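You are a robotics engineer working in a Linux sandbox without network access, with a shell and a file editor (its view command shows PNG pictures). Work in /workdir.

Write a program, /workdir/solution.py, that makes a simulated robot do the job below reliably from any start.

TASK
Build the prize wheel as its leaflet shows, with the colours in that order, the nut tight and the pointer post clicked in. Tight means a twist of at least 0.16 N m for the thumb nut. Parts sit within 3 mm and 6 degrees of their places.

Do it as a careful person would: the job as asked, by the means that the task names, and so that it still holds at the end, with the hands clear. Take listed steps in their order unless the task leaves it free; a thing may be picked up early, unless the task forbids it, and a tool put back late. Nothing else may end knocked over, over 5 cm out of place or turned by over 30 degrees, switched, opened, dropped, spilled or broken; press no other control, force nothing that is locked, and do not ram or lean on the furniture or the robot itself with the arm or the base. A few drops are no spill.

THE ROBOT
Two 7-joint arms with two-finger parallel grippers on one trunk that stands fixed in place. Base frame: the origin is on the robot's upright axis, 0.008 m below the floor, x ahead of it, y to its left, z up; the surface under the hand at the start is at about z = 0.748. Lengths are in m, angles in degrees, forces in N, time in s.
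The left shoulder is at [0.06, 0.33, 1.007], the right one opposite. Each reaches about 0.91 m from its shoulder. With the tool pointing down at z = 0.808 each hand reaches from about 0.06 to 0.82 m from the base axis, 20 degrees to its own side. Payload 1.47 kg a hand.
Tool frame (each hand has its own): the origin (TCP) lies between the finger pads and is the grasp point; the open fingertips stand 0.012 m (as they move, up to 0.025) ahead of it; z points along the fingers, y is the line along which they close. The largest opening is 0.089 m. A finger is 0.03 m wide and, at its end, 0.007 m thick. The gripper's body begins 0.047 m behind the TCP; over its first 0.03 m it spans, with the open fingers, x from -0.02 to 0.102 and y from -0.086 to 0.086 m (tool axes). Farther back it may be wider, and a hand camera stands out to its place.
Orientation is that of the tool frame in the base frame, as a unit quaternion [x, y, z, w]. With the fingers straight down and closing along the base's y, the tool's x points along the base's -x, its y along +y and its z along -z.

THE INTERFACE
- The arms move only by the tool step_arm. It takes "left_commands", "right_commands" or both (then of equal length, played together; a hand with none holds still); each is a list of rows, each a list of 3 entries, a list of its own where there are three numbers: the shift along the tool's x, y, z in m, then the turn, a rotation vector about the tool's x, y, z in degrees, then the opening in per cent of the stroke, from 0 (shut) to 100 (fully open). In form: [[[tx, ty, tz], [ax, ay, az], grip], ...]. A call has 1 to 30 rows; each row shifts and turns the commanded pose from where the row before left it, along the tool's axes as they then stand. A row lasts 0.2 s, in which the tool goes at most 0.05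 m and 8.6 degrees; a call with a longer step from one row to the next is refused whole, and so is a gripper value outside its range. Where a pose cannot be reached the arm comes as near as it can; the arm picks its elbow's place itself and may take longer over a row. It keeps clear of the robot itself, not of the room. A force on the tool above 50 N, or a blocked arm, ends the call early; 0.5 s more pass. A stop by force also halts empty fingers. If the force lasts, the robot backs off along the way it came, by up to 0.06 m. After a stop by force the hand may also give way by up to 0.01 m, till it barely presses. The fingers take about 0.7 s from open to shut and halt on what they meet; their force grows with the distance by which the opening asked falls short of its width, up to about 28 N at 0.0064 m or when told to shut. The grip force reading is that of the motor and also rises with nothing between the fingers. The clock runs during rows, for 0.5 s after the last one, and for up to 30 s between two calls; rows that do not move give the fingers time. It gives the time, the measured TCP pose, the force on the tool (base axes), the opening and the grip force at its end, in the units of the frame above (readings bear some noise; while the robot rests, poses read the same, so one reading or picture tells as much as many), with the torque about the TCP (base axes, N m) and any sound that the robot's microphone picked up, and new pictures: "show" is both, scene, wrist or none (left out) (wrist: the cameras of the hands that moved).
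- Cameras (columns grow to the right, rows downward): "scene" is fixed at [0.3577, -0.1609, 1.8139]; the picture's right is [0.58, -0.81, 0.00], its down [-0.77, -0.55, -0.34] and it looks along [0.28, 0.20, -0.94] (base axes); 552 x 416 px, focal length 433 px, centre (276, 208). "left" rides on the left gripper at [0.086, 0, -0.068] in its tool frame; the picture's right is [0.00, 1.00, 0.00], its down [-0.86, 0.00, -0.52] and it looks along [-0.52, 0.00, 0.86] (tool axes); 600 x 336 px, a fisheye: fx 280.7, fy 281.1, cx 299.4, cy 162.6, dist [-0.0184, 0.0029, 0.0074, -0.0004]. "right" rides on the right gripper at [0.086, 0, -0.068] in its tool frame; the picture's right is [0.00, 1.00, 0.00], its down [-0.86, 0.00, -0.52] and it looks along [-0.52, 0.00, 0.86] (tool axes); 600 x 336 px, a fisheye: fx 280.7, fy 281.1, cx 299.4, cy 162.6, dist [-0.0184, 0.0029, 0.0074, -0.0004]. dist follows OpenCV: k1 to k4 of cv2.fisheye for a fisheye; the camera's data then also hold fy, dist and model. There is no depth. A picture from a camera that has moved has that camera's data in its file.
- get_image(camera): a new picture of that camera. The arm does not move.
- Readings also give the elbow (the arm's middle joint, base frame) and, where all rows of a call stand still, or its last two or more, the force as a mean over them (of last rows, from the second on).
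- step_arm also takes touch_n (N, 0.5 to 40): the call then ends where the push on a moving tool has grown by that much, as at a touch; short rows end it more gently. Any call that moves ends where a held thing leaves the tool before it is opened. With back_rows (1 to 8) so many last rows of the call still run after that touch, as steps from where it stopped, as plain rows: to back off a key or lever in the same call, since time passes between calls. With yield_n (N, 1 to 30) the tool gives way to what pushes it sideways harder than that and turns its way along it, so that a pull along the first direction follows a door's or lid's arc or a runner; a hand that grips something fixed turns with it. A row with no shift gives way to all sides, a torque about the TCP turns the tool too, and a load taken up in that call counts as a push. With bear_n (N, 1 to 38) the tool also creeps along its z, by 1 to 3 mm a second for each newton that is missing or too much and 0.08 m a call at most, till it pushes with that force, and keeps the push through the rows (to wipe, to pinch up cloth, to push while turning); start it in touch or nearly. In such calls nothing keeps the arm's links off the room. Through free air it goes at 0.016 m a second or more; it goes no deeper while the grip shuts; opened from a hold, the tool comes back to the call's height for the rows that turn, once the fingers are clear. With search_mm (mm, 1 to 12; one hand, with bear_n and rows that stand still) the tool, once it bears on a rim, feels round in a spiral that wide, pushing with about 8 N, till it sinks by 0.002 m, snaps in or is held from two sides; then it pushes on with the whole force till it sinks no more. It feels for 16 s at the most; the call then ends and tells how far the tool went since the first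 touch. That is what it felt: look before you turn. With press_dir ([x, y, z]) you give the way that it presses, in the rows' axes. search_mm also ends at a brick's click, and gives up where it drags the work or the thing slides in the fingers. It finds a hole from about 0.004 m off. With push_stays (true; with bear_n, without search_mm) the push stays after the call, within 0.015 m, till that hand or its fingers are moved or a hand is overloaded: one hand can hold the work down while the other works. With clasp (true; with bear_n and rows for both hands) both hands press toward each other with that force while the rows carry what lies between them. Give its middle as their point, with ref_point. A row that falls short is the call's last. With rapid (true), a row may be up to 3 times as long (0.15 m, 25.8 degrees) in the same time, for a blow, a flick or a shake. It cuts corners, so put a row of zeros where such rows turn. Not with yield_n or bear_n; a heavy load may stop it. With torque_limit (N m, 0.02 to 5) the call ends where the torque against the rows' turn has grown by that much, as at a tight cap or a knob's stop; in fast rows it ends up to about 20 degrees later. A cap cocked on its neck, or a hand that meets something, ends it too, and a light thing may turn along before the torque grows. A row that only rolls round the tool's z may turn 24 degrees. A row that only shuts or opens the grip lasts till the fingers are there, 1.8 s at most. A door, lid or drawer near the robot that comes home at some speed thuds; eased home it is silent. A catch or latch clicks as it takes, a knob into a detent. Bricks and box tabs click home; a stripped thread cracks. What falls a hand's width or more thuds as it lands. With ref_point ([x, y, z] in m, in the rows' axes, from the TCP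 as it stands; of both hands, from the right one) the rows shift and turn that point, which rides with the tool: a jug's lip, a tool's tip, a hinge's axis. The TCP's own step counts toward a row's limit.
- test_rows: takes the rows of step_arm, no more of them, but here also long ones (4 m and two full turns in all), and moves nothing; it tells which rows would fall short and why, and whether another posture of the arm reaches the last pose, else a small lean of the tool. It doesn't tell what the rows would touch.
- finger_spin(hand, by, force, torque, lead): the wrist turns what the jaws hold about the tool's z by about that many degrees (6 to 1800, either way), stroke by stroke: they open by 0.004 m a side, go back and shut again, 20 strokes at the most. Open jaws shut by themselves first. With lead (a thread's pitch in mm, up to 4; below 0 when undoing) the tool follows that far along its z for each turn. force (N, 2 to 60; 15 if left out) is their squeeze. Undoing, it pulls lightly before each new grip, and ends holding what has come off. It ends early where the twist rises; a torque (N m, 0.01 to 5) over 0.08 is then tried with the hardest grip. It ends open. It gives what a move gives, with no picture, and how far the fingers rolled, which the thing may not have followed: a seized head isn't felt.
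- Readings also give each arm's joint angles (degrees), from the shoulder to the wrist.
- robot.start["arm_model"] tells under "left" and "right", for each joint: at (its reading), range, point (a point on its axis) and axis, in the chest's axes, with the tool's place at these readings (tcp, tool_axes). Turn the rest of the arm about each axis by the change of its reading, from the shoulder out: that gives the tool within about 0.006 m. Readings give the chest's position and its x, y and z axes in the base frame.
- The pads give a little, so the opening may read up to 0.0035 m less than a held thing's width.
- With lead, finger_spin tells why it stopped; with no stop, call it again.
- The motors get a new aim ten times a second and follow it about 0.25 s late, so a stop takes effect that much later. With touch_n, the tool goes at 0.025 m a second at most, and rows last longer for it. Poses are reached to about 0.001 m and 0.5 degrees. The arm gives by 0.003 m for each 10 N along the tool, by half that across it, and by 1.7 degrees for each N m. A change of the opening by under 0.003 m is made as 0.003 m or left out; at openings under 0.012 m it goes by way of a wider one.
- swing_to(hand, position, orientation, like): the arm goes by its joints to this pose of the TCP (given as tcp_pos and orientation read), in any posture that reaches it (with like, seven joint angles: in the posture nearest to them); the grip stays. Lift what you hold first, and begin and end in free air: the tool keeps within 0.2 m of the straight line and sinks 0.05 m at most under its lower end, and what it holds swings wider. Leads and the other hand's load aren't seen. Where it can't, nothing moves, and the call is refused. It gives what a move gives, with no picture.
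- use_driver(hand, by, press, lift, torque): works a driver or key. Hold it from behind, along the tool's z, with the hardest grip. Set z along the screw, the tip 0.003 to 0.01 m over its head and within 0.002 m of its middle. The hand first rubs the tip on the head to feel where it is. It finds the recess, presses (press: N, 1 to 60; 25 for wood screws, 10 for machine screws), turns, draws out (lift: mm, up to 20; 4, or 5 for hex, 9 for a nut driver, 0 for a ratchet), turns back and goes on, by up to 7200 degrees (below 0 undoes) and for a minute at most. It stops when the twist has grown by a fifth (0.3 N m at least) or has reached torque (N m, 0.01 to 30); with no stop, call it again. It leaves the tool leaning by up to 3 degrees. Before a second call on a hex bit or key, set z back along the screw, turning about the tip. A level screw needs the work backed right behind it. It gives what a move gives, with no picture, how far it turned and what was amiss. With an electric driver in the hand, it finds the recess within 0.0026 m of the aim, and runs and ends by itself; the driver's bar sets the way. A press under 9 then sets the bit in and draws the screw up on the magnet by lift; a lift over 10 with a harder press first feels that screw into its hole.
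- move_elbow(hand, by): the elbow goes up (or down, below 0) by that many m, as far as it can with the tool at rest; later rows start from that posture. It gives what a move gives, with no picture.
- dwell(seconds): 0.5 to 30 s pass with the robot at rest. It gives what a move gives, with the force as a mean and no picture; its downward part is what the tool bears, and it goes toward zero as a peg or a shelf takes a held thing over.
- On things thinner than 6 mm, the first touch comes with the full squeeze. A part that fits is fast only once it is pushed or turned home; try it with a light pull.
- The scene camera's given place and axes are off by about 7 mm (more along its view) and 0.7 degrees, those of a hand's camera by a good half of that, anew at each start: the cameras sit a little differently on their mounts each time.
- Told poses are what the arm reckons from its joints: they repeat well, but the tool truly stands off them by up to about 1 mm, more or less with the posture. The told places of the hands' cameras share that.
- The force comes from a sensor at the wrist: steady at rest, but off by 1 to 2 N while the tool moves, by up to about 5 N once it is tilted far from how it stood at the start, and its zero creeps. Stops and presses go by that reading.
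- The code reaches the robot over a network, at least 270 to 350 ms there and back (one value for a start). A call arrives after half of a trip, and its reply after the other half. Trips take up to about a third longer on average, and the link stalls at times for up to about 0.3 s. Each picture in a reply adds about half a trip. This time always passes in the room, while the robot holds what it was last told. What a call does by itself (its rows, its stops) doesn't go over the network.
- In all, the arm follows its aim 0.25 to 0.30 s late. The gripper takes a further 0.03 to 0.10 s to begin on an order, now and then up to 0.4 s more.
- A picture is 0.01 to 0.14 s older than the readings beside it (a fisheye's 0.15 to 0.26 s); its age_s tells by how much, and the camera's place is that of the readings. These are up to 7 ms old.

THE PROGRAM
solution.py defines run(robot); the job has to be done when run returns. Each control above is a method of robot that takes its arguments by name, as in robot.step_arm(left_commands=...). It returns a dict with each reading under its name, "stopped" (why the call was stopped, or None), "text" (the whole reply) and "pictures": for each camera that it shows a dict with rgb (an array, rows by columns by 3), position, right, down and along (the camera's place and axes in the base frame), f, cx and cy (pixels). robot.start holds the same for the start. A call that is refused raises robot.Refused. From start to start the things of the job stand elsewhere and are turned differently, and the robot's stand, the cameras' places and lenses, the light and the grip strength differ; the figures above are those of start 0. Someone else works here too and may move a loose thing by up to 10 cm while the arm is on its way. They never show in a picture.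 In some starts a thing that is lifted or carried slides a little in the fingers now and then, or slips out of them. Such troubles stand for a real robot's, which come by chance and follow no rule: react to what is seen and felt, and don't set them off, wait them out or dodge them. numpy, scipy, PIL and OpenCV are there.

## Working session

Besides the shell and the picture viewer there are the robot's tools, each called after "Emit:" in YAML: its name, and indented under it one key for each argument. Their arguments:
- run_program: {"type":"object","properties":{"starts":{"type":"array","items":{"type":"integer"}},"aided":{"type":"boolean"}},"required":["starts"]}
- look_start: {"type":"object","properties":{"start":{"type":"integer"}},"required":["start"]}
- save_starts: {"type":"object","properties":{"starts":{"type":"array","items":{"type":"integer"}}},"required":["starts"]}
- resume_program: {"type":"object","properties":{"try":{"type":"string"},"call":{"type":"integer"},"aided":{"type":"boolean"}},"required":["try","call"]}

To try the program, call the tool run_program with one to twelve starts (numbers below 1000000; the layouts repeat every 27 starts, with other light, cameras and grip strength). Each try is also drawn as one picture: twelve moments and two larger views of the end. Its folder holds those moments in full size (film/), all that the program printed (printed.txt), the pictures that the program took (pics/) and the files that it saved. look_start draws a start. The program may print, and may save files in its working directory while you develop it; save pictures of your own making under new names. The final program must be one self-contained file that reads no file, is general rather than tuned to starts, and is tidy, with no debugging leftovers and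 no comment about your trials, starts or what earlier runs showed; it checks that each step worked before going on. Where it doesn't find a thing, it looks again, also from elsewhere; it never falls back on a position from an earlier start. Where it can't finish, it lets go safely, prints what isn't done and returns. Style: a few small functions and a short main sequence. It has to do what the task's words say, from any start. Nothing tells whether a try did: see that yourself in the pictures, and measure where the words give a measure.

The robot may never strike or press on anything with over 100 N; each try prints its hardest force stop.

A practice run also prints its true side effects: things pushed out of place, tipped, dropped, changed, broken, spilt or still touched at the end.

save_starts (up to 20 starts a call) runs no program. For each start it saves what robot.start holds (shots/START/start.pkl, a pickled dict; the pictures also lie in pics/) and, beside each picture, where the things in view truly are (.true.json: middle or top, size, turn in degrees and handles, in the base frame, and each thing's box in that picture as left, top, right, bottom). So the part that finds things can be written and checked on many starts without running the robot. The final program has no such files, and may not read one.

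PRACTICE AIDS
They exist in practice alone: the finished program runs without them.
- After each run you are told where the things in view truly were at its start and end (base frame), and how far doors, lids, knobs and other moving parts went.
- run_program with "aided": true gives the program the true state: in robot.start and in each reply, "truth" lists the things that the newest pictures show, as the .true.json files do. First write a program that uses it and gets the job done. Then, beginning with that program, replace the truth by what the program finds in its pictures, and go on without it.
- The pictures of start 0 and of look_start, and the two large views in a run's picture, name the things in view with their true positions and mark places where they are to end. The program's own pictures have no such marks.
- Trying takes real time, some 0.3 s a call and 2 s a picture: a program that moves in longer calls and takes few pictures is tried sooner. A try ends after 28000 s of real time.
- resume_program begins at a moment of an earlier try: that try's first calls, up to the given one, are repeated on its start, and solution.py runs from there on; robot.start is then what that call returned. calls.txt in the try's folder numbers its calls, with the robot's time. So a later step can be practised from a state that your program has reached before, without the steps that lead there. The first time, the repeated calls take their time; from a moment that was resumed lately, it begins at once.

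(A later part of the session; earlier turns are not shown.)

```bash
cd /workdir && sed -n 1,480p solution.py
```

```text
"""Builds the prize wheel. Lengths are in mm and angles in degrees; a pose is a 4x4 matrix in the base frame."""
from collections import namedtuple

import cv2
import numpy as np
from numpy.linalg import inv, norm
from scipy.spatial import ConvexHull, KDTree
from scipy.spatial.transform import Rotation


class Trouble(Exception):
    """A step did not work out."""


# ---------------------------------------------------------------- poses

def frame(shift=(0, 0, 0), turn=(0, 0, 0)):
    pose = np.eye(4)
    pose[:3, :3], pose[:3, 3] = cv2.Rodrigues(np.radians(turn))[0], shift
    return pose


def flat(x=0, y=0, z=0, yaw=0):
    return frame((x, y, z), (0, 0, yaw))


def tool_pose(x, y, z, yaw, tilt, cant=0):
    """The tool pointing down with its camera toward yaw, the fingers leaning that way by tilt and sideways by cant."""
    return flat(x, y, z, yaw) @ frame(turn=(180 + cant, 0, 0)) @ frame(turn=(0, tilt, 0))


def raised(pose, height):
    return flat(z=height) @ pose


def about(pivot, change):
    """The motion that shifts and turns by change in the pivot's axes."""
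    return pivot @ frame(change[:3], change[3:]) @ inv(pivot)


def between(start, end):
    """The shift and the turn that lead from start to end, in the axes of start."""
    step = inv(start) @ end
    return step[:3, 3], Rotation.from_matrix(step[:3, :3]).as_rotvec(degrees=True)


def apply(pose, points):
    return np.asarray(points) @ pose[:3, :3].T + pose[:3, 3]


def bearing_of(vector):
    return np.degrees(np.arctan2(vector[1], vector[0]))


def yaw_of(pose):
    return bearing_of(pose[:, 0])


def wrap(angle, period=360):
    return (angle + period / 2) % period - period / 2


def apart(a, b):
    return norm(a[:2, 3] - b[:2, 3])


def unit(vectors):
    return vectors / (norm(vectors, axis=-1, keepdims=True) + 1e-12)


def lattice(*axes):
    return np.stack(np.meshgrid(*axes, indexing='ij'), -1).reshape(-1, len(axes)).astype(float)


def fingertip(opening):
    """How far the fingertips stand ahead of the TCP."""
    return np.sqrt(55 ** 2 - (opening / 2 - 9) ** 2) - 30


# ---------------------------------------------------------------- pictures

class View:
    """A picture from an arm's camera."""

    def __init__(self, picture, arm):
        self.lens, self.mount, self.bias = picture, arm.mount, arm.bias
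        self.told = frame(np.multiply(picture['position'], 1000))
        self.told[:3, :3] = np.transpose([picture[axis] for axis in ('right', 'down', 'along')])
        rgb = cv2.GaussianBlur(np.float32(picture['rgb']) / 255, (0, 0), 0.7)
        self.lab, self.tone = cv2.cvtColor(rgb, cv2.COLOR_RGB2Lab), np.log(rgb + 0.02)
        self.clear = np.zeros(rgb.shape[:2], np.uint8)
        cv2.circle(self.clear[3:-20], (int(picture['cx']), int(picture['cy'])), 275, 1, -1)
        margin = 0.5 if arm.mount.any() else 7
        pad, tip, half = arm.opening / 2 - margin, fingertip(arm.opening) + margin, 15 + margin
        finger = np.vstack([lattice((-half, half), (pad, pad + 2 * margin + thick), [tip - back]) for thick, back in ((8, 0), (18, 52))])
        knuckle = lattice((-20, 20), (pad + 4, pad + 48), (-47, tip - 42))
        for part in (finger, knuckle, finger * (1, -1, 1), knuckle * (1, -1, 1)):
            cv2.fillConvexPoly(self.clear, cv2.convexHull(np.int32(self.project(apply(arm.pose, part)))), 0)

    def camera(self):
        return frame(self.bias) @ self.told @ frame(self.mount[:3], self.mount[3:])

    def shows(self, points):
        return sample(self.clear, self.project(points)[None], cv2.INTER_NEAREST)[0] > 0

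    def tones(self, points):
        """The colours of those of the points that it shows."""
        return sample(self.tone, self.project(points)[None])[0, self.shows(points)]

    def project(self, points):
        x, y, z = np.moveaxis(apply(inv(self.camera()), points), -1, 0)
        radius = np.hypot(x, y) + 1e-9
        angle = np.arctan2(radius, z)
        scale = angle * np.polyval([*self.lens['dist'][::-1], 1], angle ** 2) / radius
        return np.stack([self.lens['cx'] + self.lens['f'] * scale * x, self.lens['cy'] + self.lens['fy'] * scale * y], -1)


def sample(image, pixels, method=cv2.INTER_LINEAR):
    return cv2.remap(image, np.float32(pixels), None, method)


# ---------------------------------------------------------------- the kit

def ring(radius, count=32):
    angles = np.arange(count) * 2 * np.pi / count
    return radius / np.cos(np.pi / count) * np.c_[np.cos(angles), np.sin(angles)]


def oblong(length, width, x=0, yaw=0):
    corners = np.array([(-1, -1, 0), (1, -1, 0), (1, 1, 0), (-1, 1, 0)]) * (length / 2, width / 2, 0)
    return apply(flat(yaw=yaw) @ flat(x), corners)[:, :2]


def level(outline, height):
    return np.c_[outline, np.full(len(outline), height)]


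class Shape:
    """Convex prisms (outline, bottom, top), further edges (outline, heights), and fillers: prisms whose edges don't show.

    It looks the same after a turn by period (0: round). Its grips tell, for turns of the hand about its z axis,
    its width between the pads, how far above its underside the fingertips stay, and what speaks against that grip.
    Each of its falls (a yaw and the turn about x and y that undoes it) leaves it lying as another shape, gripped at the pinch.
    """

    def __init__(self, prisms, lines=(), period=360, grips=(), fillers=(), stand=np.eye(4), falls=(), pinch=(0, 0, 0)):
        self.period, self.grips, self.stand = period, grips, stand
        self.twist = {0: 0, 45: 22}.get(period, 6)
        loops = [level(outline, height) for outline, *heights in [*prisms, *lines] for height in heights]
        sides = [side for loop in loops for side in zip(loop, np.roll(loop, -1, 0))]
        for outline, bottom, top in prisms:
            if len(outline) < 5 and top - bottom > 10:
                sides += zip(level(outline, bottom), level(outline, top))
        marks = [(a + (b - a) * (i + 0.5) / count, unit(b - a)) for a, b in sides
                 for count in [max(1, int(norm(b - a) ** 0.6 - 1))] for i in range(count)]
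        self.points = apply(stand, [point for point, _ in marks])
        self.ahead = apply(stand, [point + 0.1 * tangent for point, tangent in marks])
        self.corners = [apply(stand, np.vstack([level(outline, z) for z in heights])) for outline, *heights in [*prisms, *fillers]]
        faces = [np.unique(ConvexHull(corners).equations.round(5), axis=0) for corners in self.corners]
        self.faces, self.firsts = np.vstack(faces), np.cumsum([0] + [len(f) for f in faces[:-1]])
        self.radius, self.height = np.hypot(*np.vstack(self.corners)[:, :2].T).max(), np.vstack(self.corners)[:, 2].max()
        self.fallen = []
        for yaw, *turn in falls:
            lying = self.resting(inv(frame(pinch) @ flat(yaw=yaw) @ frame(turn=(*turn, 0))))
            across = apply(lying, np.vstack(self.corners))[:, 1]
            lying[1, 3] -= (across.min() + across.max()) / 2
            self.fallen.append(Shape(prisms, lines, period if 180 in turn else 360, by_faces(0, np.ptp(across), 1.5), fillers, lying))

    def resting(self, pose):
        """The pose, raised or lowered so that the shape's lowest corner is at height zero."""
        return raised(pose, -apply(pose, np.vstack(self.corners))[:, 2].min())


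class Thing:
    def __init__(self, name, shape, colour):
        self.name, self.upright, self.shape, self.colour, self.pose = name, shape, shape, colour, None

    def tipped(self):
        return self.shape is not self.upright

    def outside(self, points):
        """How far the points lie outside each of its faces."""
        return apply(inv(self.pose), points) @ self.shape.faces[:, :3].T + self.shape.faces[:, 3]

    def distance(self, points):
        return np.maximum.reduceat(self.outside(points), self.shape.firsts, 1).min(1)

    def hides(self, points, eye):
        near, far = self.outside(points) + 0.2, self.outside([eye]) + 0.2
        crossing = near / (near - far + 1e-9)
        enter = np.maximum.reduceat(np.where(near > far, crossing, 0), self.shape.firsts, 1)
        leave = np.minimum.reduceat(np.where(near > far, 1, crossing), self.shape.firsts, 1)
        return (np.maximum(enter, 0) < leave).any(1)


def move(things, motion):
    for thing in things:
        thing.pose = motion @ thing.pose


def all_round(width, floor, blind=0):
    """Grips on a round shank; blind is the drawback of having the camera on the side of the x axis."""
    return [(turn, width, floor, blind * max(np.cos(np.radians(turn)), 0)) for turn in range(0, 360, 15)]


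def by_faces(turn, width, floor, drawback=0, skew=0):
    """Grips from two opposite sides, up to skew off square; the closing jaws turn the part straight."""
    return [(turn + side + off, width, floor, drawback + abs(off) * 1.5) for side in (0, 180) for off in range(-skew, skew + 1, 6)]


PEG_RADIUS, SOCKET_RADIUS, SPINDLE_TOP = 88.8, 125.7, 70
THREAD_LENGTH, PITCH, TIGHT = 7.5, 1.25, 0.22
ON_THE_RIM = frame((0, 0, 4.5), (0, -5, 0))
FOOT = Shape([(ring(79.8, 60), 0, 10), (oblong(62, 30, 108.5), 0, 7), (oblong(23.8, 28, SOCKET_RADIUS), 0, 23),
              (ring(4, 12), 0, SPINDLE_TOP)], [(oblong(14.3, 19.4, SOCKET_RADIUS), 23)])
BEARING = Shape([(ring(19.8), 0, 10)], [(ring(4.2, 12), 10)], 0, all_round(39.8, 1.5), falls=[(0, 0, 90)], pinch=(0, 0, 5))
RIBS = [oblong(86, 2.7, 59, 22.5 + 45 * k) for k in range(8)]
DISC = Shape([], [(ring(16), 27), (ring(105.1, 60), 10), (ring(102, 60)[::-1], 10)] + [(rib, 10.2) for rib in RIBS], 45, all_round(32, 12),
             [(ring(16), 5, 27), (ring(105, 60), 0, 8)])
WEDGE = Shape([(np.array([(19.5, 6.5), (19.5, -6.5), *[(100.2 * np.cos(a), 100.2 * np.sin(a)) for a in np.linspace(-0.379, 0.379, 9)]])
                - (PEG_RADIUS, 0), 0, 6)], grips=all_round(12, 8.5, 6), fillers=[(ring(6, 10), 0, 24)],
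              falls=[(49, -46, 142), (-49, 46, 142)], pinch=(-29, 0, 3))
COVER = Shape([(ring(25.9), 0, 18.3)], [(ring(3.8, 12)[::-1], 18.3)], 0, all_round(51.8, 3), falls=[(0, 0, 90)], pinch=(0, 0, 9))
NUT = Shape([(ring(14.3), 6, 16)], [(ring(4, 12), 16)], 0, all_round(29, 3), [(ring(8, 12), 0, 6)],
            falls=[(0, 0, 90), (0, 0, 180)], pinch=(0, 0, 11))
POST = Shape([(oblong(12, 18), 0, 56), (oblong(6, 10), 56, 69.5)], period=180, grips=by_faces(0, 18, 32),
             falls=[(0, 0, 90), (90, 0, 90)], pinch=(0, 0, 38))
POINTER = Shape([(oblong(22.2, 24.2), 0, 15.5), (np.array([(11, -11.8), (52.5, 0), (11, 11.8)]), 0, 4)],
                [(oblong(6.6, 10)[::-1], 0, 15.5)],
                grips=by_faces(0, 24, 2, 0, 24) + by_faces(90, 22, 6, 15, 24) + by_faces(45, 28, 6, 60, 12) + by_faces(135, 28, 6, 60, 12),
                falls=[(90, 0, 90), (-90, 0, 90), (0, 0, 90), (0, 0, 180)], pinch=(0, 0, 4))
HOLDER = Shape([(oblong(40, 80), 0, 14)], period=180)
LEAFLET = Shape([(np.array([(-96, 0), (97, 0), (38, 265)]), -210, 210)], stand=frame(turn=(90, 0, 0)))
SPOT = Shape([(ring(3, 6), -1, 0)], grips=all_round(0, 0))
LEAFLET_HEM = Shape([(oblong(24, 424, -85), 0, 1)])


# ---------------------------------------------------------------- measuring by edges

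# Which way the colour (in Lab) changes on entering a thing of that colour; for the others, any change is an edge.
ENTERING = {'red': (0, 0.85, 0.5), 'yellow': (0, 0, 1), 'green': (0, -0.85, 0.5), 'blue': (0, 0, -1), 'white': (1, 0, 0)}


def visible_edges(view, things, others):
    """Points on the things' edges that the view can show, points a little further along, and the change of colour there."""
    eye, edges = view.camera()[:3, 3], []
    for thing in things:
        points = apply(thing.pose, thing.shape.points)
        side = np.sign((eye - points) @ (thing.pose @ thing.shape.stand)[:3, 2])
        edges.append((points, apply(thing.pose, thing.shape.ahead), np.outer(side, ENTERING.get(thing.colour, (0, 0, 0)))))
    points, ahead, entering = map(np.vstack, zip(*edges))
    shown = view.shows(points)
    for thing in {*things, *others}:
        shown[shown] = ~thing.hides(points[shown], eye)
    return points[shown], ahead[shown], entering[shown]


def edge_peaks(view, pixels, across, entering, reach):
    """The four strongest colour steps on a line through each pixel: where they lie and how much they count."""
    steps = np.arange(-reach - 1, reach + 1.1, 0.5)
    line = pixels[:, None] + steps[:, None] * across[:, None]
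    strip = sum(sample(view.lab, line + across[:, None, ::-1] * (k, -k), cv2.INTER_CUBIC) for k in (-1, 0, 1)) / 3
    change = strip[:, 2:] - strip[:, :-2]
    slope = np.where(entering.any(1)[:, None], (change * entering[:, None]).sum(2).clip(0), norm(change, axis=2))
    before, here, after = slope[:, :-2], slope[:, 1:-1], slope[:, 2:]
    peak = here * (here >= before) * (here > after) * sample(view.clear, line[:, 2:-2], cv2.INTER_NEAREST)
    place = steps[2:-2] + np.clip((before - after) / np.minimum(before - 2 * here + after, -1e-6), -1, 1) / 4
    best = np.argsort(-peak, 1)[:, :4]
    strength = np.take_along_axis(peak, best, 1) ** 2
    return np.take_along_axis(place, best, 1), strength / (strength + 6)


def best_match(slopes, places, weights, reach):
    """The unknowns (in units of their spread) that put the most points on edges, and each point's match."""
    guesses = np.random.default_rng(0).uniform(-1.2, 1.2, (40, slopes.shape[1]))
    guesses[0] = 0
    for blur in np.geomspace(max(reach / 6, 0.7), 0.7, 10):
        misses = places - (guesses @ slopes.T)[..., None]
        matches = weights * np.exp(-0.5 * (misses / blur) ** 2)
        miss, match = np.take_along_axis(misses, matches.argmax(2)[..., None], 2)[..., 0], matches.max(2)
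        stiffness = slopes.T * match[:, None] @ slopes + np.eye(slopes.shape[1])
        guesses += np.linalg.solve(stiffness, (match * miss @ slopes - guesses)[..., None])[..., 0]
    best = np.argmax(match.sum(1) - (guesses ** 2).sum(1))
    return guesses[best], match[best]


def fit(views, things, spread, others=(), pivot=None, mount_spread=(0,) * 6):
    """Moves the things as one until their edges lie on those in the views, and gives the share that do.

    spread bounds the shift and the turn in the pivot's axes; with mount_spread the camera's mount is fitted too.
    """
    pivot = things[0].pose if pivot is None else pivot
    spread = np.array([*spread, *mount_spread], float)
    for share in (1, 0.5, 0.25):
        changes, rows = np.diag(spread * share)[spread > 0], []
        for view in views:
            points, ahead, entering = visible_edges(view, things, others)
            if len(points) < 12:
                continue
            pixels = view.project(points)
            across = unit(view.project(ahead) - pixels)[:, ::-1] * (1, -1)
            moves = [about(view.camera(), -change[6:]) @ about(pivot, change[:6]) for change in changes / 100]
            slopes = np.transpose([((view.project(apply(move, points)) - pixels) * across).sum(1) * 100 for move in moves])
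            reach = int(min(2 + 1.3 * norm(slopes, axis=1).max(), 40))
            rows.append((slopes, *edge_peaks(view, pixels, across, entering, reach)))
        if not rows:
            return 0
        amounts, match = best_match(*map(np.vstack, zip(*rows)), reach)
        change = amounts @ changes
        views[0].mount += change[6:]
        move(things, about(pivot, change[:6]))
    return match.mean()


def fit_from(starts, views, things, spread, others=(), pivot=None):
    """Fits from each of the starts (a pose of the first thing, how unlikely it is) and keeps the best outcome."""
    trials = []
    for pose, doubt in starts:
        move(things, pose @ inv(things[0].pose))
        trials.append((fit(views, things, spread, others, pivot) - doubt, things[0].pose))
    match, pose = max(trials, key=lambda trial: trial[0])
    move(things, pose @ inv(things[0].pose))
    return match


# ---------------------------------------------------------------- finding by colour and outline

# Bounds of hue, chroma and lightness, all taken against the table's own colour.
COLOURS = {
    'red': ((15, 48), (0.35, 9), (-9, 9)),
    'yellow': ((68, 100), (0.35, 9), (-9, 9)),
    'green': ((112, 178), (0.18, 9), (-9, 9)),
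    'blue': ((-140, -85), (0.12, 9), (-9, 9)),
    'wood': ((52, 71), (0.3, 0.9), (-9, 9)),
    'black': ((-180, 180), (0, 0.25), (-9, 0)),
    'white': ((-180, 180), (0, 0.3), (-0.2, 9)),
    'paper': ((-180, 180), (0, 0.3), (-0.2, 9)),
    'steel': ((-180, 180), (0, 0.35), (-0.7, 9)),
    'brass': ((60, 110), (0, 9), (-9, 9)),
    'table': ((-180, 180), (0, 0.06), (-0.6, 0.25)),
    'shaded table': ((-160, -100), (0, 0.16), (-0.6, 0.15)),
}
CELL = 2


def edge_field(image, faint):
    """Two channels that tell the direction of the edges in an image, whatever their contrast."""
    across, down = (np.atleast_3d(cv2.Scharr(image, -1, *order)) / 32 for order in ((1, 0), (0, 1)))
    field = np.dstack([(across ** 2 - down ** 2).sum(2), (2 * across * down).sum(2)])
    return field / (norm(field, axis=2, keepdims=True) + np.float32(faint ** 2))


def overlap(image, pattern):
    return cv2.filter2D(image, -1, pattern, borderType=cv2.BORDER_CONSTANT)


def has_colour(tone, colour):
    """Black counts by its depth, pale and shiny things by their warmth or glare: so they stand out in any light or shadow."""
    red, green, blue = np.moveaxis(tone, -1, 0)
    tint = (red - green, (red + green) / 2 - blue)
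    hue, chroma, lightness = bearing_of(tint), np.hypot(*tint), (red + green + blue) / 3
    inside = np.all([(low <= value) & (value <= high) for value, (low, high) in zip((hue, chroma, lightness), COLOURS[colour])], 0)
    if colour in ('white', 'paper', 'steel', 'brass'):
        glare = (lightness > 0.15) & (chroma < 0.3)
        return (inside | glare) * np.clip((red - blue) / 0.11 + lightness.clip(0) / 0.3, -1, 1.2)
    return inside * (-2 * lightness if colour == 'black' else 1)


class Plan:
    """What some views show of low things on a level plane, as seen from straight above."""

    def __init__(self, views, middle, half):
        self.views, self.middle, self.half = views, middle, half
        xs, ys = (np.arange(-h, h, CELL) + m for h, m in zip(half, middle))
        self.points = lattice(xs, ys, [middle[2]]).reshape(len(xs), len(ys), 3)
        tone = edges = total = 0
        for view in views:
            pixels = view.project(self.points + (0, 0, 8))
            weight = sample(view.clear, pixels, cv2.INTER_NEAREST) * unit(view.camera()[:3, 3] - self.points)[..., 2] ** 12
            weight = np.float32(weight[..., None])
            image = sample(view.tone, pixels)
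            tone, edges, total = tone + weight * image, edges + weight * edge_field(image, 0.04), total + weight
        self.seen, self.edges = total[..., 0] > 1e-7, cv2.GaussianBlur(edges / (total + 1e-12), (0, 0), 0.7)
        self.tone = tone / (total + 1e-12)

    def raised(self, height):
        return Plan(self.views, np.add(self.middle, (0, 0, height)), self.half)

    def mask(self, colour):
        return np.float32(has_colour(self.tone, colour) * self.seen)

    def best_place(self, shape, colour, allowed, turns=None):
        """Where among the allowed places a shape's colour and outline suit best: a score up to 1 and the pose."""
        turns = np.arange(0, shape.period or 1, 6) if turns is None else turns
        mask, half, found = self.mask(colour), int(shape.radius / CELL) + 8, []
        for turn in turns:
            inside = np.zeros((2 * half + 1,) * 2, np.float32)
            for corners in shape.corners:
                outline = apply(flat(yaw=turn), corners)[:, 1::-1] / CELL + half
                cv2.fillConvexPoly(inside, cv2.convexHull(np.int32(outline * 16)), 1, shift=4)
            around = cv2.dilate(inside, np.ones((11, 11))) - cv2.dilate(inside, np.ones((5, 5)))
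            rim = edge_field(cv2.GaussianBlur(inside, (0, 0), 0.8), 0.4)
            rim /= norm(rim, axis=2).sum()
            filled = overlap(mask, inside / inside.sum() - around / around.sum()).clip(0, 1)
            edged = sum(map(overlap, cv2.split(self.edges), cv2.split(rim))).clip(0)
            score = allowed * np.sqrt(filled * edged) / overlap(np.float32(self.seen), inside / inside.sum()).clip(0.7)
            found.append((score.max(), flat(*self.points.reshape(-1, 3)[score.argmax()], turn)))
        return max(found, key=lambda place: place[0])


# ---------------------------------------------------------------- the arms

FULL_OPENING = 88.8
UPPER_ARM, FOREARM, WRIST_OFFSET, HAND_LENGTH = 297.7, 351.2, 76, 247
HAND_BODY = np.vstack([lattice((50, 68, 86, 104), (-20, 0, 20), (-47, -75, -102))]
                      + [level(ring(40, 12) * (0.8 if z > -100 else 1, 1.1), z) for z in range(-75, -300, -35)])


def finger_points(opening):
    tip = fingertip(opening)
    sections = [(15, 7 + back / 5, tip - back) for back in (0, 8, 15, 22, 30)]
    sections += [(15, 0, tip), (17, 22, tip - 45), (20, 42, -47), (20, 42, -77)]
    return np.vstack([lattice((-half, 0, half), (-opening / 2 - out, opening / 2 + out), [z]) for half, out, z in sections])


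class Arm:
    def __init__(self, robot, hand):
        self.robot, self.hand, self.side = robot, hand, 1 if hand == 'left' else -1
        self.shoulder = np.add(robot.start['chest position'], robot.start['arm_model'][hand]['point'][0]) * 1000
        self.mount, self.bias, self.table_tone = np.zeros(6), np.zeros(3), 0
        self.grip, self.load, self.hold = FULL_OPENING, None, None
        self.read(robot.start)

    def read(self, reply, aim=None):
        """Takes in a reply. Rows count from the aim, which is the measured pose unless a plain move ran to its end."""
        turn = Rotation.from_quat(reply[self.hand + '_orientation']).as_rotvec(degrees=True)
        self.pose = frame(np.multiply(reply[self.hand + '_tcp_pos'], 1000) + self.bias, turn)
        self.aim = self.pose if aim is None or reply['stopped'] else aim
        self.opening, self.joints = reply[self.hand + '_grip_width'] * 1000, np.array(reply[self.hand + '_joint angles'])
        if self.load:
            self.load.pose = self.pose @ self.hold
            if self.opening < 0.6 * min(width for _, width, _, _ in self.load.shape.grips):
                name, self.load = self.load.name, None
                raise Trouble(f'the {name} slipped out')
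        return reply

    def call(self, control, aim=None, **arguments):
        try:
            return self.read(control(**arguments), aim)
        except self.robot.Refused as refusal:
            raise Trouble(f'the {self.hand} arm refused: {refusal}') from None

    def posture(self, pose):
        """The joint angles with the elbow up for this pose, the wrist's place and the reach that is to spare."""
        along, camera_side = pose[:3, 2], pose[:3, 0]
        flange = pose[:3, 3] - HAND_LENGTH * along - self.shoulder
        out = unit(flange * (1, 1, 0))
        offset = unit(out - along * (out @ along))
        wrist = flange - WRIST_OFFSET * offset
        span = np.clip(norm(wrist), 60, UPPER_ARM + FOREARM - 1)
        elbow = 22.9 + np.degrees(np.arccos((span ** 2 - UPPER_ARM ** 2 - FOREARM ** 2) / (2 * UPPER_ARM * FOREARM)))
        lift = 10.2 + np.degrees(np.arccos((span ** 2 + UPPER_ARM ** 2 - FOREARM ** 2) / (2 * span * UPPER_ARM)))
        lean = bearing_of((wrist[2], wrist @ out)) - lift
        pitch = 180 - bearing_of((-along[2], along @ out)) - lean - elbow
        roll = bearing_of((offset @ camera_side, np.cross(camera_side, offset) @ along))
        joints = [-self.side * bearing_of(out), lean, 0, elbow, 0, pitch, self.side * roll]
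        return joints, wrist + self.shoulder, min(UPPER_ARM + FOREARM - norm(wrist), norm(wrist) - 175)

    def azimuth(self, place):
        return bearing_of(place[:2] - self.shoulder[:2])

    def sideways(self, pose):
        """The sine of the tool's lean out of the arm's plane."""
        return pose[:3, 2] @ flat(yaw=self.azimuth(pose[:3, 3]))[:3, 1]

    def body(self, pose, opening):
        """Points on the hand and the wrist at this pose."""
        wrist = self.posture(pose)[1]
        housing = lattice((-50, 0, 50), self.side * np.array([-50, 10, 70, 125]), (-48, 48))
        return np.vstack([apply(pose, finger_points(opening)), apply(pose, HAND_BODY), apply(flat(*wrist, self.azimuth(wrist)), housing)])
```

```bash
cd /workdir && sed -n 480,900p solution.py
```

```text
        return np.vstack([apply(pose, finger_points(opening)), apply(pose, HAND_BODY), apply(flat(*wrist, self.azimuth(wrist)), housing)])

    def swing(self, pose):
        """Goes by the joints. An elbow that has swung out comes back up little by little, or the hand would dip on the way."""
        swung = wrap(self.joints - self.posture(self.pose)[0])
        amount = max(abs(swung[2]), abs(swung[4]), 20)
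        like = self.posture(pose)[0] + swung * min(amount - 20, 45) / amount
        self.call(self.robot.swing_to, pose, hand=self.hand, like=like.clip(-174, 174).tolist(),
                  position=((pose[:3, 3] - self.bias) / 1000).tolist(), orientation=Rotation.from_matrix(pose[:3, :3]).as_quat().tolist())
        if norm(between(self.pose, pose)[0]) > 8:
            raise Trouble(f'the {self.hand} arm was held up')

    def follow(self, poses, **options):
        """Moves through the poses, one row each."""
        steps = [between(start, end) for start, end in zip([self.aim, *poses], poses)]
        rows = [[(shift / 1000).tolist(), turn.tolist(), 100 * min(self.grip / FULL_OPENING, 1)] for shift, turn in steps]
        return self.call(self.robot.step_arm, None if 'bear_n' in options else poses[-1], **{self.hand + '_commands': rows}, **options)

    def line(self, goal, step=15, **options):
        shift, turn = between(self.aim, goal)
        count = int(np.clip(max(norm(shift) / step, norm(turn) / 5) + 1, 1, 30))
        return self.follow([self.aim @ frame(shift * share, turn * share) for share in np.linspace(0, 1, count + 1)[1:]], **options)

    def touches(self, goal, step=2, force=3):
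        """Moves toward the goal and tells whether it met something on the way."""
        return bool(self.line(goal, step, touch_n=force)['stopped'])

    def press(self, force, **options):
        return self.follow([self.aim] * 10, bear_n=force, press_dir=(-self.aim[2, :3]).tolist(), **options)

    def clicks(self, force):
        """Presses down, giving way sideways, and tells whether a click was heard. The swing takes the push off again."""
        text = self.press(force, yield_n=1.5)['text']
        self.swing(self.pose)
        return 'snap' in text or 'click' in text

    def spin(self, angle, **options):
        """Spins a nut along its thread. Gives how far the fingers rolled and why they stopped."""
        rolled, stopped, way = 0, None, 1 if angle > 0 else -1
        for _ in range(6):
            if not stopped and rolled < abs(angle):
                reply = self.call(self.robot.finger_spin, hand=self.hand, by=900 * way, lead=PITCH * way, **options)
                rolled, stopped = rolled + abs(reply['fingers rolled']), reply['stopped']
        self.grip = self.opening
        return rolled, stopped or ''

    def take(self, thing):
        self.load, self.hold = thing, inv(self.pose) @ thing.pose

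    def jaws(self, opening):
        self.grip = opening
        self.follow([self.aim])

    def release(self):
        self.load = None
        self.jaws(self.opening + 12)

    def view(self):
        return View(self.follow([self.aim] * 2, show='wrist')['pictures'][self.hand], self)


# ---------------------------------------------------------------- the bench and the ways across it

WEDGE_COLOURS = ('red', 'yellow', 'green', 'blue')
ROUGH_TOP, HANDY_SPOT = 745, (500, 0)


class Bench:
    """What is known of the work place. Things are listed in the order in which they are best told apart."""

    def __init__(self, robot):
        self.arms = [Arm(robot, 'right'), Arm(robot, 'left')]
        self.top, self.axes, self.half_width, self.clutter, self.snags = ROUGH_TOP, flat(), 500, None, []
        self.foot, self.disc = Thing('foot', FOOT, 'black'), Thing('disc', DISC, 'white')
        self.leaflet, self.holder = Thing('leaflet', LEAFLET, 'paper'), Thing('holder', HOLDER, 'wood')
        self.wedges = [Thing(colour + ' wedge', WEDGE, colour) for colour in WEDGE_COLOURS * 2]
        self.cover, self.pointer = Thing('cover', COVER, 'brass'), Thing('pointer', POINTER, 'red')
        self.bearing, self.nut = Thing('bearing', BEARING, 'steel'), Thing('nut', NUT, 'black')
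        self.post = Thing('post', POST, 'steel')
        self.things = [self.foot, self.disc, self.leaflet, *self.wedges, self.cover, self.holder, self.post,
                       self.pointer, self.bearing, self.nut]
        self.built = [self.foot]

    def others(self, *things):
        return [thing for thing in self.things if thing.pose is not None and thing not in things]

    def wheel(self):
        return [thing for thing in self.built if thing in (self.disc, *self.wedges, self.cover)]

    def stand(self):
        return [thing for thing in self.built if thing not in self.wheel()]

    def astray(self, thing):
        """Whether it lies or leans on something else."""
        return thing.shape is not POST and not np.allclose(thing.pose[2], (0, 0, 1, self.top), atol=0.01)

    def beyond(self, points):
        """How far the points lie over a neighbour's place."""
        return abs(apply(inv(self.axes), points)[..., 1]) - self.half_width

    def room(self, points, *ignored, limit=40):
        """How far each point is from the nearest thing."""
        room = np.full(len(points), float(limit))
        for thing in self.others(*ignored):
            local = apply(inv(thing.pose), points)
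            near = (norm(local[:, :2], axis=1) < thing.shape.radius + limit) & (local[:, 2] < thing.shape.height + limit)
            room[near] = np.minimum(room[near], thing.distance(points[near]))
        return room

    def clearance(self, points, *ignored):
        """The least distance of the points from the things and from what the neighbours may have standing there."""
        neighbours = np.maximum(40 - self.beyond(points), points[:, 2] - self.top - 170)
        if self.clutter:
            aside = self.clutter.query(points[:, :2], distance_upper_bound=50)[0]
            neighbours = np.where(aside > CELL, np.maximum(neighbours, aside), neighbours)
        leaflet = np.inf if self.leaflet.pose is None else self.leaflet.distance(points).min() - 5
        return min(self.room(points, *ignored).min(), leaflet, max(neighbours.min(), neighbours.min() / 2))

    def bare_spots(self, margin, *ignored):
        spots = lattice(np.arange(300, 800, 10), np.arange(-400, 450, 10), [self.top])
        return spots[(self.room(spots, *ignored, limit=margin) >= margin) & (self.beyond(spots) < -margin)]

    def free_spot(self, margin, *ignored):
        """A bare spot that both hands reach with ease."""
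        spots = self.bare_spots(margin, *ignored)
        if not len(spots):
            raise Trouble('there is no room on the table')
        return spots[norm(spots[:, :2] - HANDY_SPOT, axis=1).argmin()]


def stance(arm, pose, joints=None):
    """The numbers that tool_pose takes, the yaw counted through as the wrist's roll is."""
    near = arm.azimuth(pose[:3, 3]) + arm.side * (arm.posture(pose)[0] if joints is None else joints)[6]
    yaw = near + wrap(bearing_of(pose[:, 1]) + 90 - near)
    return np.array([*pose[:3, 3], yaw, bearing_of((-pose[2, 2], pose[2, 0])), -np.degrees(np.arcsin(pose[2, 1]))])


def clear_route(bench, arm, corners):
    """Stops along the corners, raised as little as keeps the hand and its load off everything; None if there are none."""
    def swept(start, end):
        poses = [tool_pose(*place) for place in np.linspace(start, end, 2 + int(max(abs(end - start) / (15, 15, 30, 10, 10, 10))))]
        load = [apply(pose @ arm.hold, arm.load.shape.points) for pose in poses if arm.load]
        return bench.clearance(np.vstack([arm.body(pose, arm.opening) for pose in poses] + load), arm.load)

    stride, turn, margin = (130, 45, 16) if arm.load else (220, 90, 30)
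    stops = corners[:1]
    for start, end in zip(corners, corners[1:]):
        legs = np.ceil(max(norm((end - start)[:3]) / stride, *abs(end - start)[3:] * (1, 2, 2) / turn))
        stops += list(np.linspace(start, end, int(legs) + 1)[1:])
    up, lifts = np.eye(6)[2], []
    for start, end in zip(stops, stops[1:]):
        needed = min([margin] + [swept(stop, stop) - 2 for stop in (start, end) if stop is stops[0] or stop is stops[-1]])
        lifts.append(next((lift for lift in (0, 12, 25, 40, 60, 90, 130, 180, 240, 300)
                           if swept(start + lift * up, end + lift * up) >= needed), None))
    if None in lifts:
        return None
    route = [stop + max(before, after) * up for stop, before, after in zip(stops, [0, *lifts], [*lifts, 0])]
    route = route[0 if lifts[0] else 1:] + (stops[-1:] if lifts[-1] else [])
    return route if all(arm.posture(tool_pose(*stop))[2] > 1 for stop in route) else None


def travel(bench, arm, goal):
    """Goes to a pose by the shortest clear way, drawing back toward the robot first or last if need be."""
    start, end, back = stance(arm, arm.pose, arm.joints), stance(arm, goal), -np.eye(6)[0]
    if max(abs(end - start)) < 3:
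        return
    routes = []
    for first, last in sorted(lattice((0, 90, 200), (0, 90, 200)), key=sum):
        if not routes or min(routes)[0] > norm((end - start)[:3]) + 100:
            route = clear_route(bench, arm, [start, start + first * back, end + last * back, end])
            if route:
                routes.append((norm(np.diff([start, *route], axis=0)[:, :3], axis=1).sum(), len(routes), route))
    if not routes:
        raise Trouble(f'the {arm.hand} arm has no clear way')
    route = min(routes)[2]
    for start, end in zip([start, *route], route):
        parts = 1 + int(abs(arm.sideways(tool_pose(*end)) - arm.sideways(arm.pose)) / 0.18)
        for stop in np.linspace(start, end, parts + 1)[1:]:
            arm.swing(tool_pose(*stop))


def park(bench, arm):
    travel(bench, arm, tool_pose(360, 500 * arm.side, bench.top + 330, 30 * arm.side, 0))


def park_both(bench):
    for arm in bench.arms:
        park(bench, arm)


def go(bench, arm, goal):
    for other in bench.arms:
        if other is not arm:
            park(bench, other)
    travel(bench, arm, goal)


def look(bench, arm, pose=None):
    """A view from that pose, with its colours taken against the bare table's."""
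    if pose is not None:
        go(bench, arm, pose)
    view = arm.view()
    table = view.tones(bench.bare_spots(15))
    if len(table) > 20:
        arm.table_tone = np.median(table, 0)
    view.tone -= arm.table_tone
    return view


def look_down(bench, place, aside=0):
    """A wide view of a place from above, by the nearer hand."""
    arm = bench.arms[int(place[1, 3] > 0)]
    arm.grip = FULL_OPENING
    out = place[:2, 3] - arm.shoulder[:2]
    facing = flat(*arm.shoulder[:2], bench.top, bearing_of(out))
    return look(bench, arm, facing @ tool_pose(np.clip(norm(out) - 30, 340, 660), aside, 200, 0, 22))


# ---------------------------------------------------------------- getting to know the bench

def overview(bench, aside):
    """Views of the whole table: three by the left hand, then three by the right."""
    return [look(bench, arm, tool_pose(x, aside * arm.side, bench.top + 335, 0, tilt))
            for arm in bench.arms[::-1] for x, tilt in ((460, 10), (580, 22), (680, 35))]


def whole_plan(bench, views):
    return Plan(views, (620, 40, bench.top), (420, 620))


def plan_round(bench, views, thing, margin):
    return Plan(views, (*thing.pose[:2, 3], bench.top), (thing.shape.radius + margin,) * 2)


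def find_borders(bench, views):
    """The work place is the widest stretch of the table's colour; its sides run where that stretch is narrowest.

    Beyond them, whatever no view shows as bare table counts as a neighbour's clutter.
    """
    plans = [whole_plan(bench, some) for some in (views, *([view] for view in views))]
    masks = [plans[0].mask('table')] + [plan.mask('table') + plan.mask('shaded table') for plan in plans]
    table, *bare = (cv2.morphologyEx(np.uint8(mask), cv2.MORPH_OPEN, np.ones((7, 7))) for mask in masks)
    _, labels, stats, _ = cv2.connectedComponentsWithStats(table)
    points = plans[0].points
    outline = cv2.convexHull(np.float32(points[labels == 1 + stats[1:, cv2.CC_STAT_AREA].argmax(), :2]))[:, 0]
    axes = min((flat(yaw=yaw) for yaw in np.arange(-20, 20, 0.25)), key=lambda axes: np.ptp(outline @ axes[:2, 1]))
    across = outline @ axes[:2, 1]
    bench.axes, bench.half_width = axes @ flat(y=(across.max() + across.min()) / 2), np.ptp(across) / 2
    bench.clutter = KDTree(points[~np.any(bare, 0) & (bench.beyond(points) > 40), :2])


def possible_places(bench, thing, plan):
    """Where in the plan a thing may be: in the work place, not inside other things, and not where one of its colour shows."""
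    places = plan.points.reshape(-1, 3)
    unlike = [other for other in bench.things if other.colour not in (thing.colour, bench.leaflet.colour)]
    possible = bench.room(places + (0, 0, 2), thing, limit=5) >= (5 if plan.middle[2] < bench.top + 3 else 0)
    for height in (2, 34):
        possible &= bench.room(level(places[:, :2], bench.top + height), thing, *unlike) > 10
    aside, ahead = (-150, 550) if thing is bench.leaflet else (40, 255)
    return (possible & (bench.beyond(places) < aside) & (places[:, 0] > ahead)).reshape(plan.seen.shape)


def guesses(bench, thing, plan):
    """Where the plan suggests that a thing stands: its shape, its pose and how far off that may be."""
    possible = possible_places(bench, thing, plan)
    if thing is bench.leaflet:
        return [(LEAFLET, plan.best_place(LEAFLET_HEM, thing.colour, possible, range(-24, 25, 2))[1], (10, 25, 0, 0, 0, 3))]
    score, pose = plan.best_place(thing.upright, thing.colour, possible)
    return [(thing.upright, pose, (6, 6, 0, 0, 0, thing.upright.twist))] if score > 0.55 else []


def wild_guesses(bench, thing, plan):
    """The same for a thing that was dropped: it may have any side up, and lie or lean on other things."""
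    shapes = [thing.upright, *thing.upright.fallen]
    if thing is bench.post:
        _, shoulders = plan.raised(52).best_place(shapes.pop(0), thing.colour, possible_places(bench, thing, plan))
        yield POST, raised(shoulders, -52), (5, 5, 0, 0, 0, 20)
        yield POST, raised(bench.holder.pose, 4), (3, 3, 0, 0, 0, 0)
        yield POST, bench.foot.pose @ flat(SOCKET_RADIUS, z=10), (3, 3, 0, 0, 0, 0)
        yield POST, bench.foot.pose @ frame((SOCKET_RADIUS + 4, 0, 20), (0, -33, 0)), (4, 3, 3, 0, 10, 0)
    for height in (0, 6, 16, 34):
        layer = plan.raised(height)
        layer.seen &= possible_places(bench, thing, layer)
        for shape in shapes:
            score, pose = layer.best_place(shape, thing.colour, layer.seen)
            for lean in [] if score < 0.4 else [(0, 0), *ring(28, 8)] if height == 16 else [(0, 0)]:
                leaning = pose @ about(frame(shape.corners[0].mean(0)), (0, 0, 0, *lean, 0))
                yield shape, leaning, (6, 6, *((5, 12, 12) if height else (0, 0, 0)), shape.twist)


def doubt(bench, thing, views):
    """What speaks against the way a dropped thing seems to lie. Only its print tells which side of a wedge is up."""
    face = apply(thing.pose @ thing.shape.stand, lattice(range(-45, 0, 2), (-5, 0, 5), [3]))
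    printed = any(len(tones) > 30 and np.median(tones.std(0)) > 0.1 for tones in (view.tones(face) for view in views))
    wrong_side = thing.upright is WEDGE and printed == thing.tipped()
    alone = bench.room(apply(thing.pose, thing.shape.points), thing).min() > 10
    return (0.3 if alone else 0.1) * bench.astray(thing) + 0.05 * thing.tipped() + 0.3 * wrong_side


def find(bench, thing, plan, needed=0.2, dropped=False):
    """Looks for a thing in a plan, and tells whether its edges match those in the views as well as needed."""
    trials = [(needed, thing.shape, thing.pose)]
    twins = [other for other in bench.others(thing) if other.upright is thing.upright]
    for thing.shape, thing.pose, spread in (wild_guesses if dropped else guesses)(bench, thing, plan):
        match = fit(plan.views, [thing], spread, () if dropped else bench.others())
        if all(apart(thing.pose, twin.pose) > 10 for twin in twins):
            trials.append((match - (dropped and doubt(bench, thing, plan.views)), thing.shape, thing.pose))
    match, thing.shape, thing.pose = max(trials, key=lambda trial: trial[0])
    return match > needed


def seek(bench, thing):
    """Looks for a thing from two sides where it was last; failing that, where it seems to be in a view of the whole table."""
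    handled = bool(thing.shape.grips)
    for aside, needed in ((0, 0.35), (240, 0.3), (130, 0.25), (350, 0.2)):
        if aside:
            plan = whole_plan(bench, overview(bench, aside))
            if find(bench, thing, plan, dropped=handled) and not handled:
                return
        if thing.pose is not None:
            plan = plan_round(bench, [look_down(bench, thing.pose, side) for side in (-45, 45)], thing, 200)
            if find(bench, thing, plan, needed, dropped=handled):
                return
    raise Trouble(f'the {thing.name} is nowhere to be seen')


def find_all(bench, views, things):
    """Looks for the things afresh and gives those that it misses. The post is taken to stand in its holder."""
    find_borders(bench, views)
    plan, missed = whole_plan(bench, views), []
    for thing in things:
        thing.pose = None
    for thing in things:
        if thing is bench.post:
            thing.pose = None if bench.holder in missed else raised(bench.holder.pose, 4)
        elif not find(bench, thing, plan):
            missed.append(thing)
    return missed


def spot_to_feel(bench, views):
    """A spot that both hands reach with ease and where the views show nothing but table."""
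    plan = whole_plan(bench, views)
    spots = plan.points.reshape(-1, 3)
    bare = cv2.distanceTransform(cv2.medianBlur(np.uint8(plan.mask('table')), 5), cv2.DIST_L2, 3).ravel() * CELL
    return spots[np.argmax(np.minimum(bare, bench.room(spots, limit=55)) - norm(spots[:, :2] - HANDY_SPOT, axis=1) / 8), :2]


def feel_table(bench, arm, spot):
    """The table's height, by touch."""
    arm.jaws(20)
    above = tool_pose(*spot, bench.top + 25 + fingertip(20), arm.azimuth(spot), 0)
    go(bench, arm, raised(above, 60))
    felt = not arm.touches(above, 5, 6) and arm.touches(raised(above, -58))
    height = arm.pose[2, 3] - fingertip(arm.opening)
    arm.line(raised(above, 60))
    arm.jaws(FULL_OPENING)
    if not felt:
        raise Trouble('the table was not felt')
    return height


def calibrate(bench, arm, far_views):
    """Finds how the camera sits on the hand from views of the foot from all round. Gives where this hand sees the foot."""
    out = bench.foot.pose[:2, 3] - arm.shoulder[:2]
    x, y = arm.shoulder[:2] + unit(out) * min(norm(out) - 30, 680)
    views = [look(bench, arm, tool_pose(x, y, bench.top + 140, bearing_of(out) + roll, tilt))
             for roll, tilt in ((-130, 0), (-65, 0), (0, 25), (65, 0), (130, 0))]
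    if fit(far_views + views, [bench.foot], (10, 10, 0, 0, 0, 5), mount_spread=(6, 6, 15, 1, 1, 1)) < 0.5:
        raise Trouble(f'the views of the {arm.hand} camera do not agree')
    return bench.foot.pose


def survey(bench, aside):
    """Finds the things roughly, then the table's height and the errors of the hands and cameras, and then the things exactly."""
    right, left = bench.arms
    bench.top = ROUGH_TOP
    right.mount[:] = left.mount[:] = left.bias[:] = 0
    views = overview(bench, aside)
    if bench.foot in find_all(bench, views, bench.things):
        seek(bench, bench.foot)
    spot = spot_to_feel(bench, views)
    bench.top = feel_table(bench, right, spot)
    move(bench.others(), flat(z=bench.top - ROUGH_TOP))
    foot = calibrate(bench, right, views[3:])
    left.bias[2] = bench.top - feel_table(bench, left, spot)
    left.bias[:2] = (foot - calibrate(bench, left, views[:3]))[:2, 3]
    bench.foot.pose = foot
    for thing in find_all(bench, overview(bench, aside), bench.things[1:]):
        seek(bench, thing)
    bench.post.pose = raised(bench.holder.pose, 4)
    if norm(left.bias) > 6 or bench.room(level([spot], bench.top))[0] < 25:
        raise Trouble('something was moved while the hands measured')


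def colours_round(view, middle, radii):
    """The colours of a wheel's eight fields, anticlockwise from its x axis; None unless each clearly comes twice."""
    colours = []
    for field in range(8):
        turns = 45 * field + np.arange(-10, 11, 5)
        points = np.array([(middle @ flat(yaw=turn) @ flat(radius))[:3, 3] for radius in radii for turn in turns])
        tones = view.tones(points)
        colours += [colour for colour in WEDGE_COLOURS if has_colour(tones, colour).sum() > 0.5 * len(points)]
    return colours if sorted(colours) == sorted(WEDGE_COLOURS * 2) else None


def read_leaflet(bench):
    """The colours in the leaflet's view from above, anticlockwise from the pointer."""
    arm = bench.arms[0]
    for back, aside in ((170, -126), (200, -170), (190, -70)):
        view = look(bench, arm, bench.leaflet.pose @ tool_pose(-back, aside, 160, 0, 40))
        drawing = bench.leaflet.pose @ flat(-96) @ frame(turn=(0, -63.2, 0)) @ flat(44, -126)
        colours = colours_round(view, drawing, (13, 16, 19, 22, 25))
        if colours:
            return colours
    raise Trouble('the leaflet could not be read')


def get_ready(bench):
    """Surveys the bench and reads the leaflet, starting over from other viewpoints if anything fails to add up."""
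    for aside in (240, 210, 270, 240):
```

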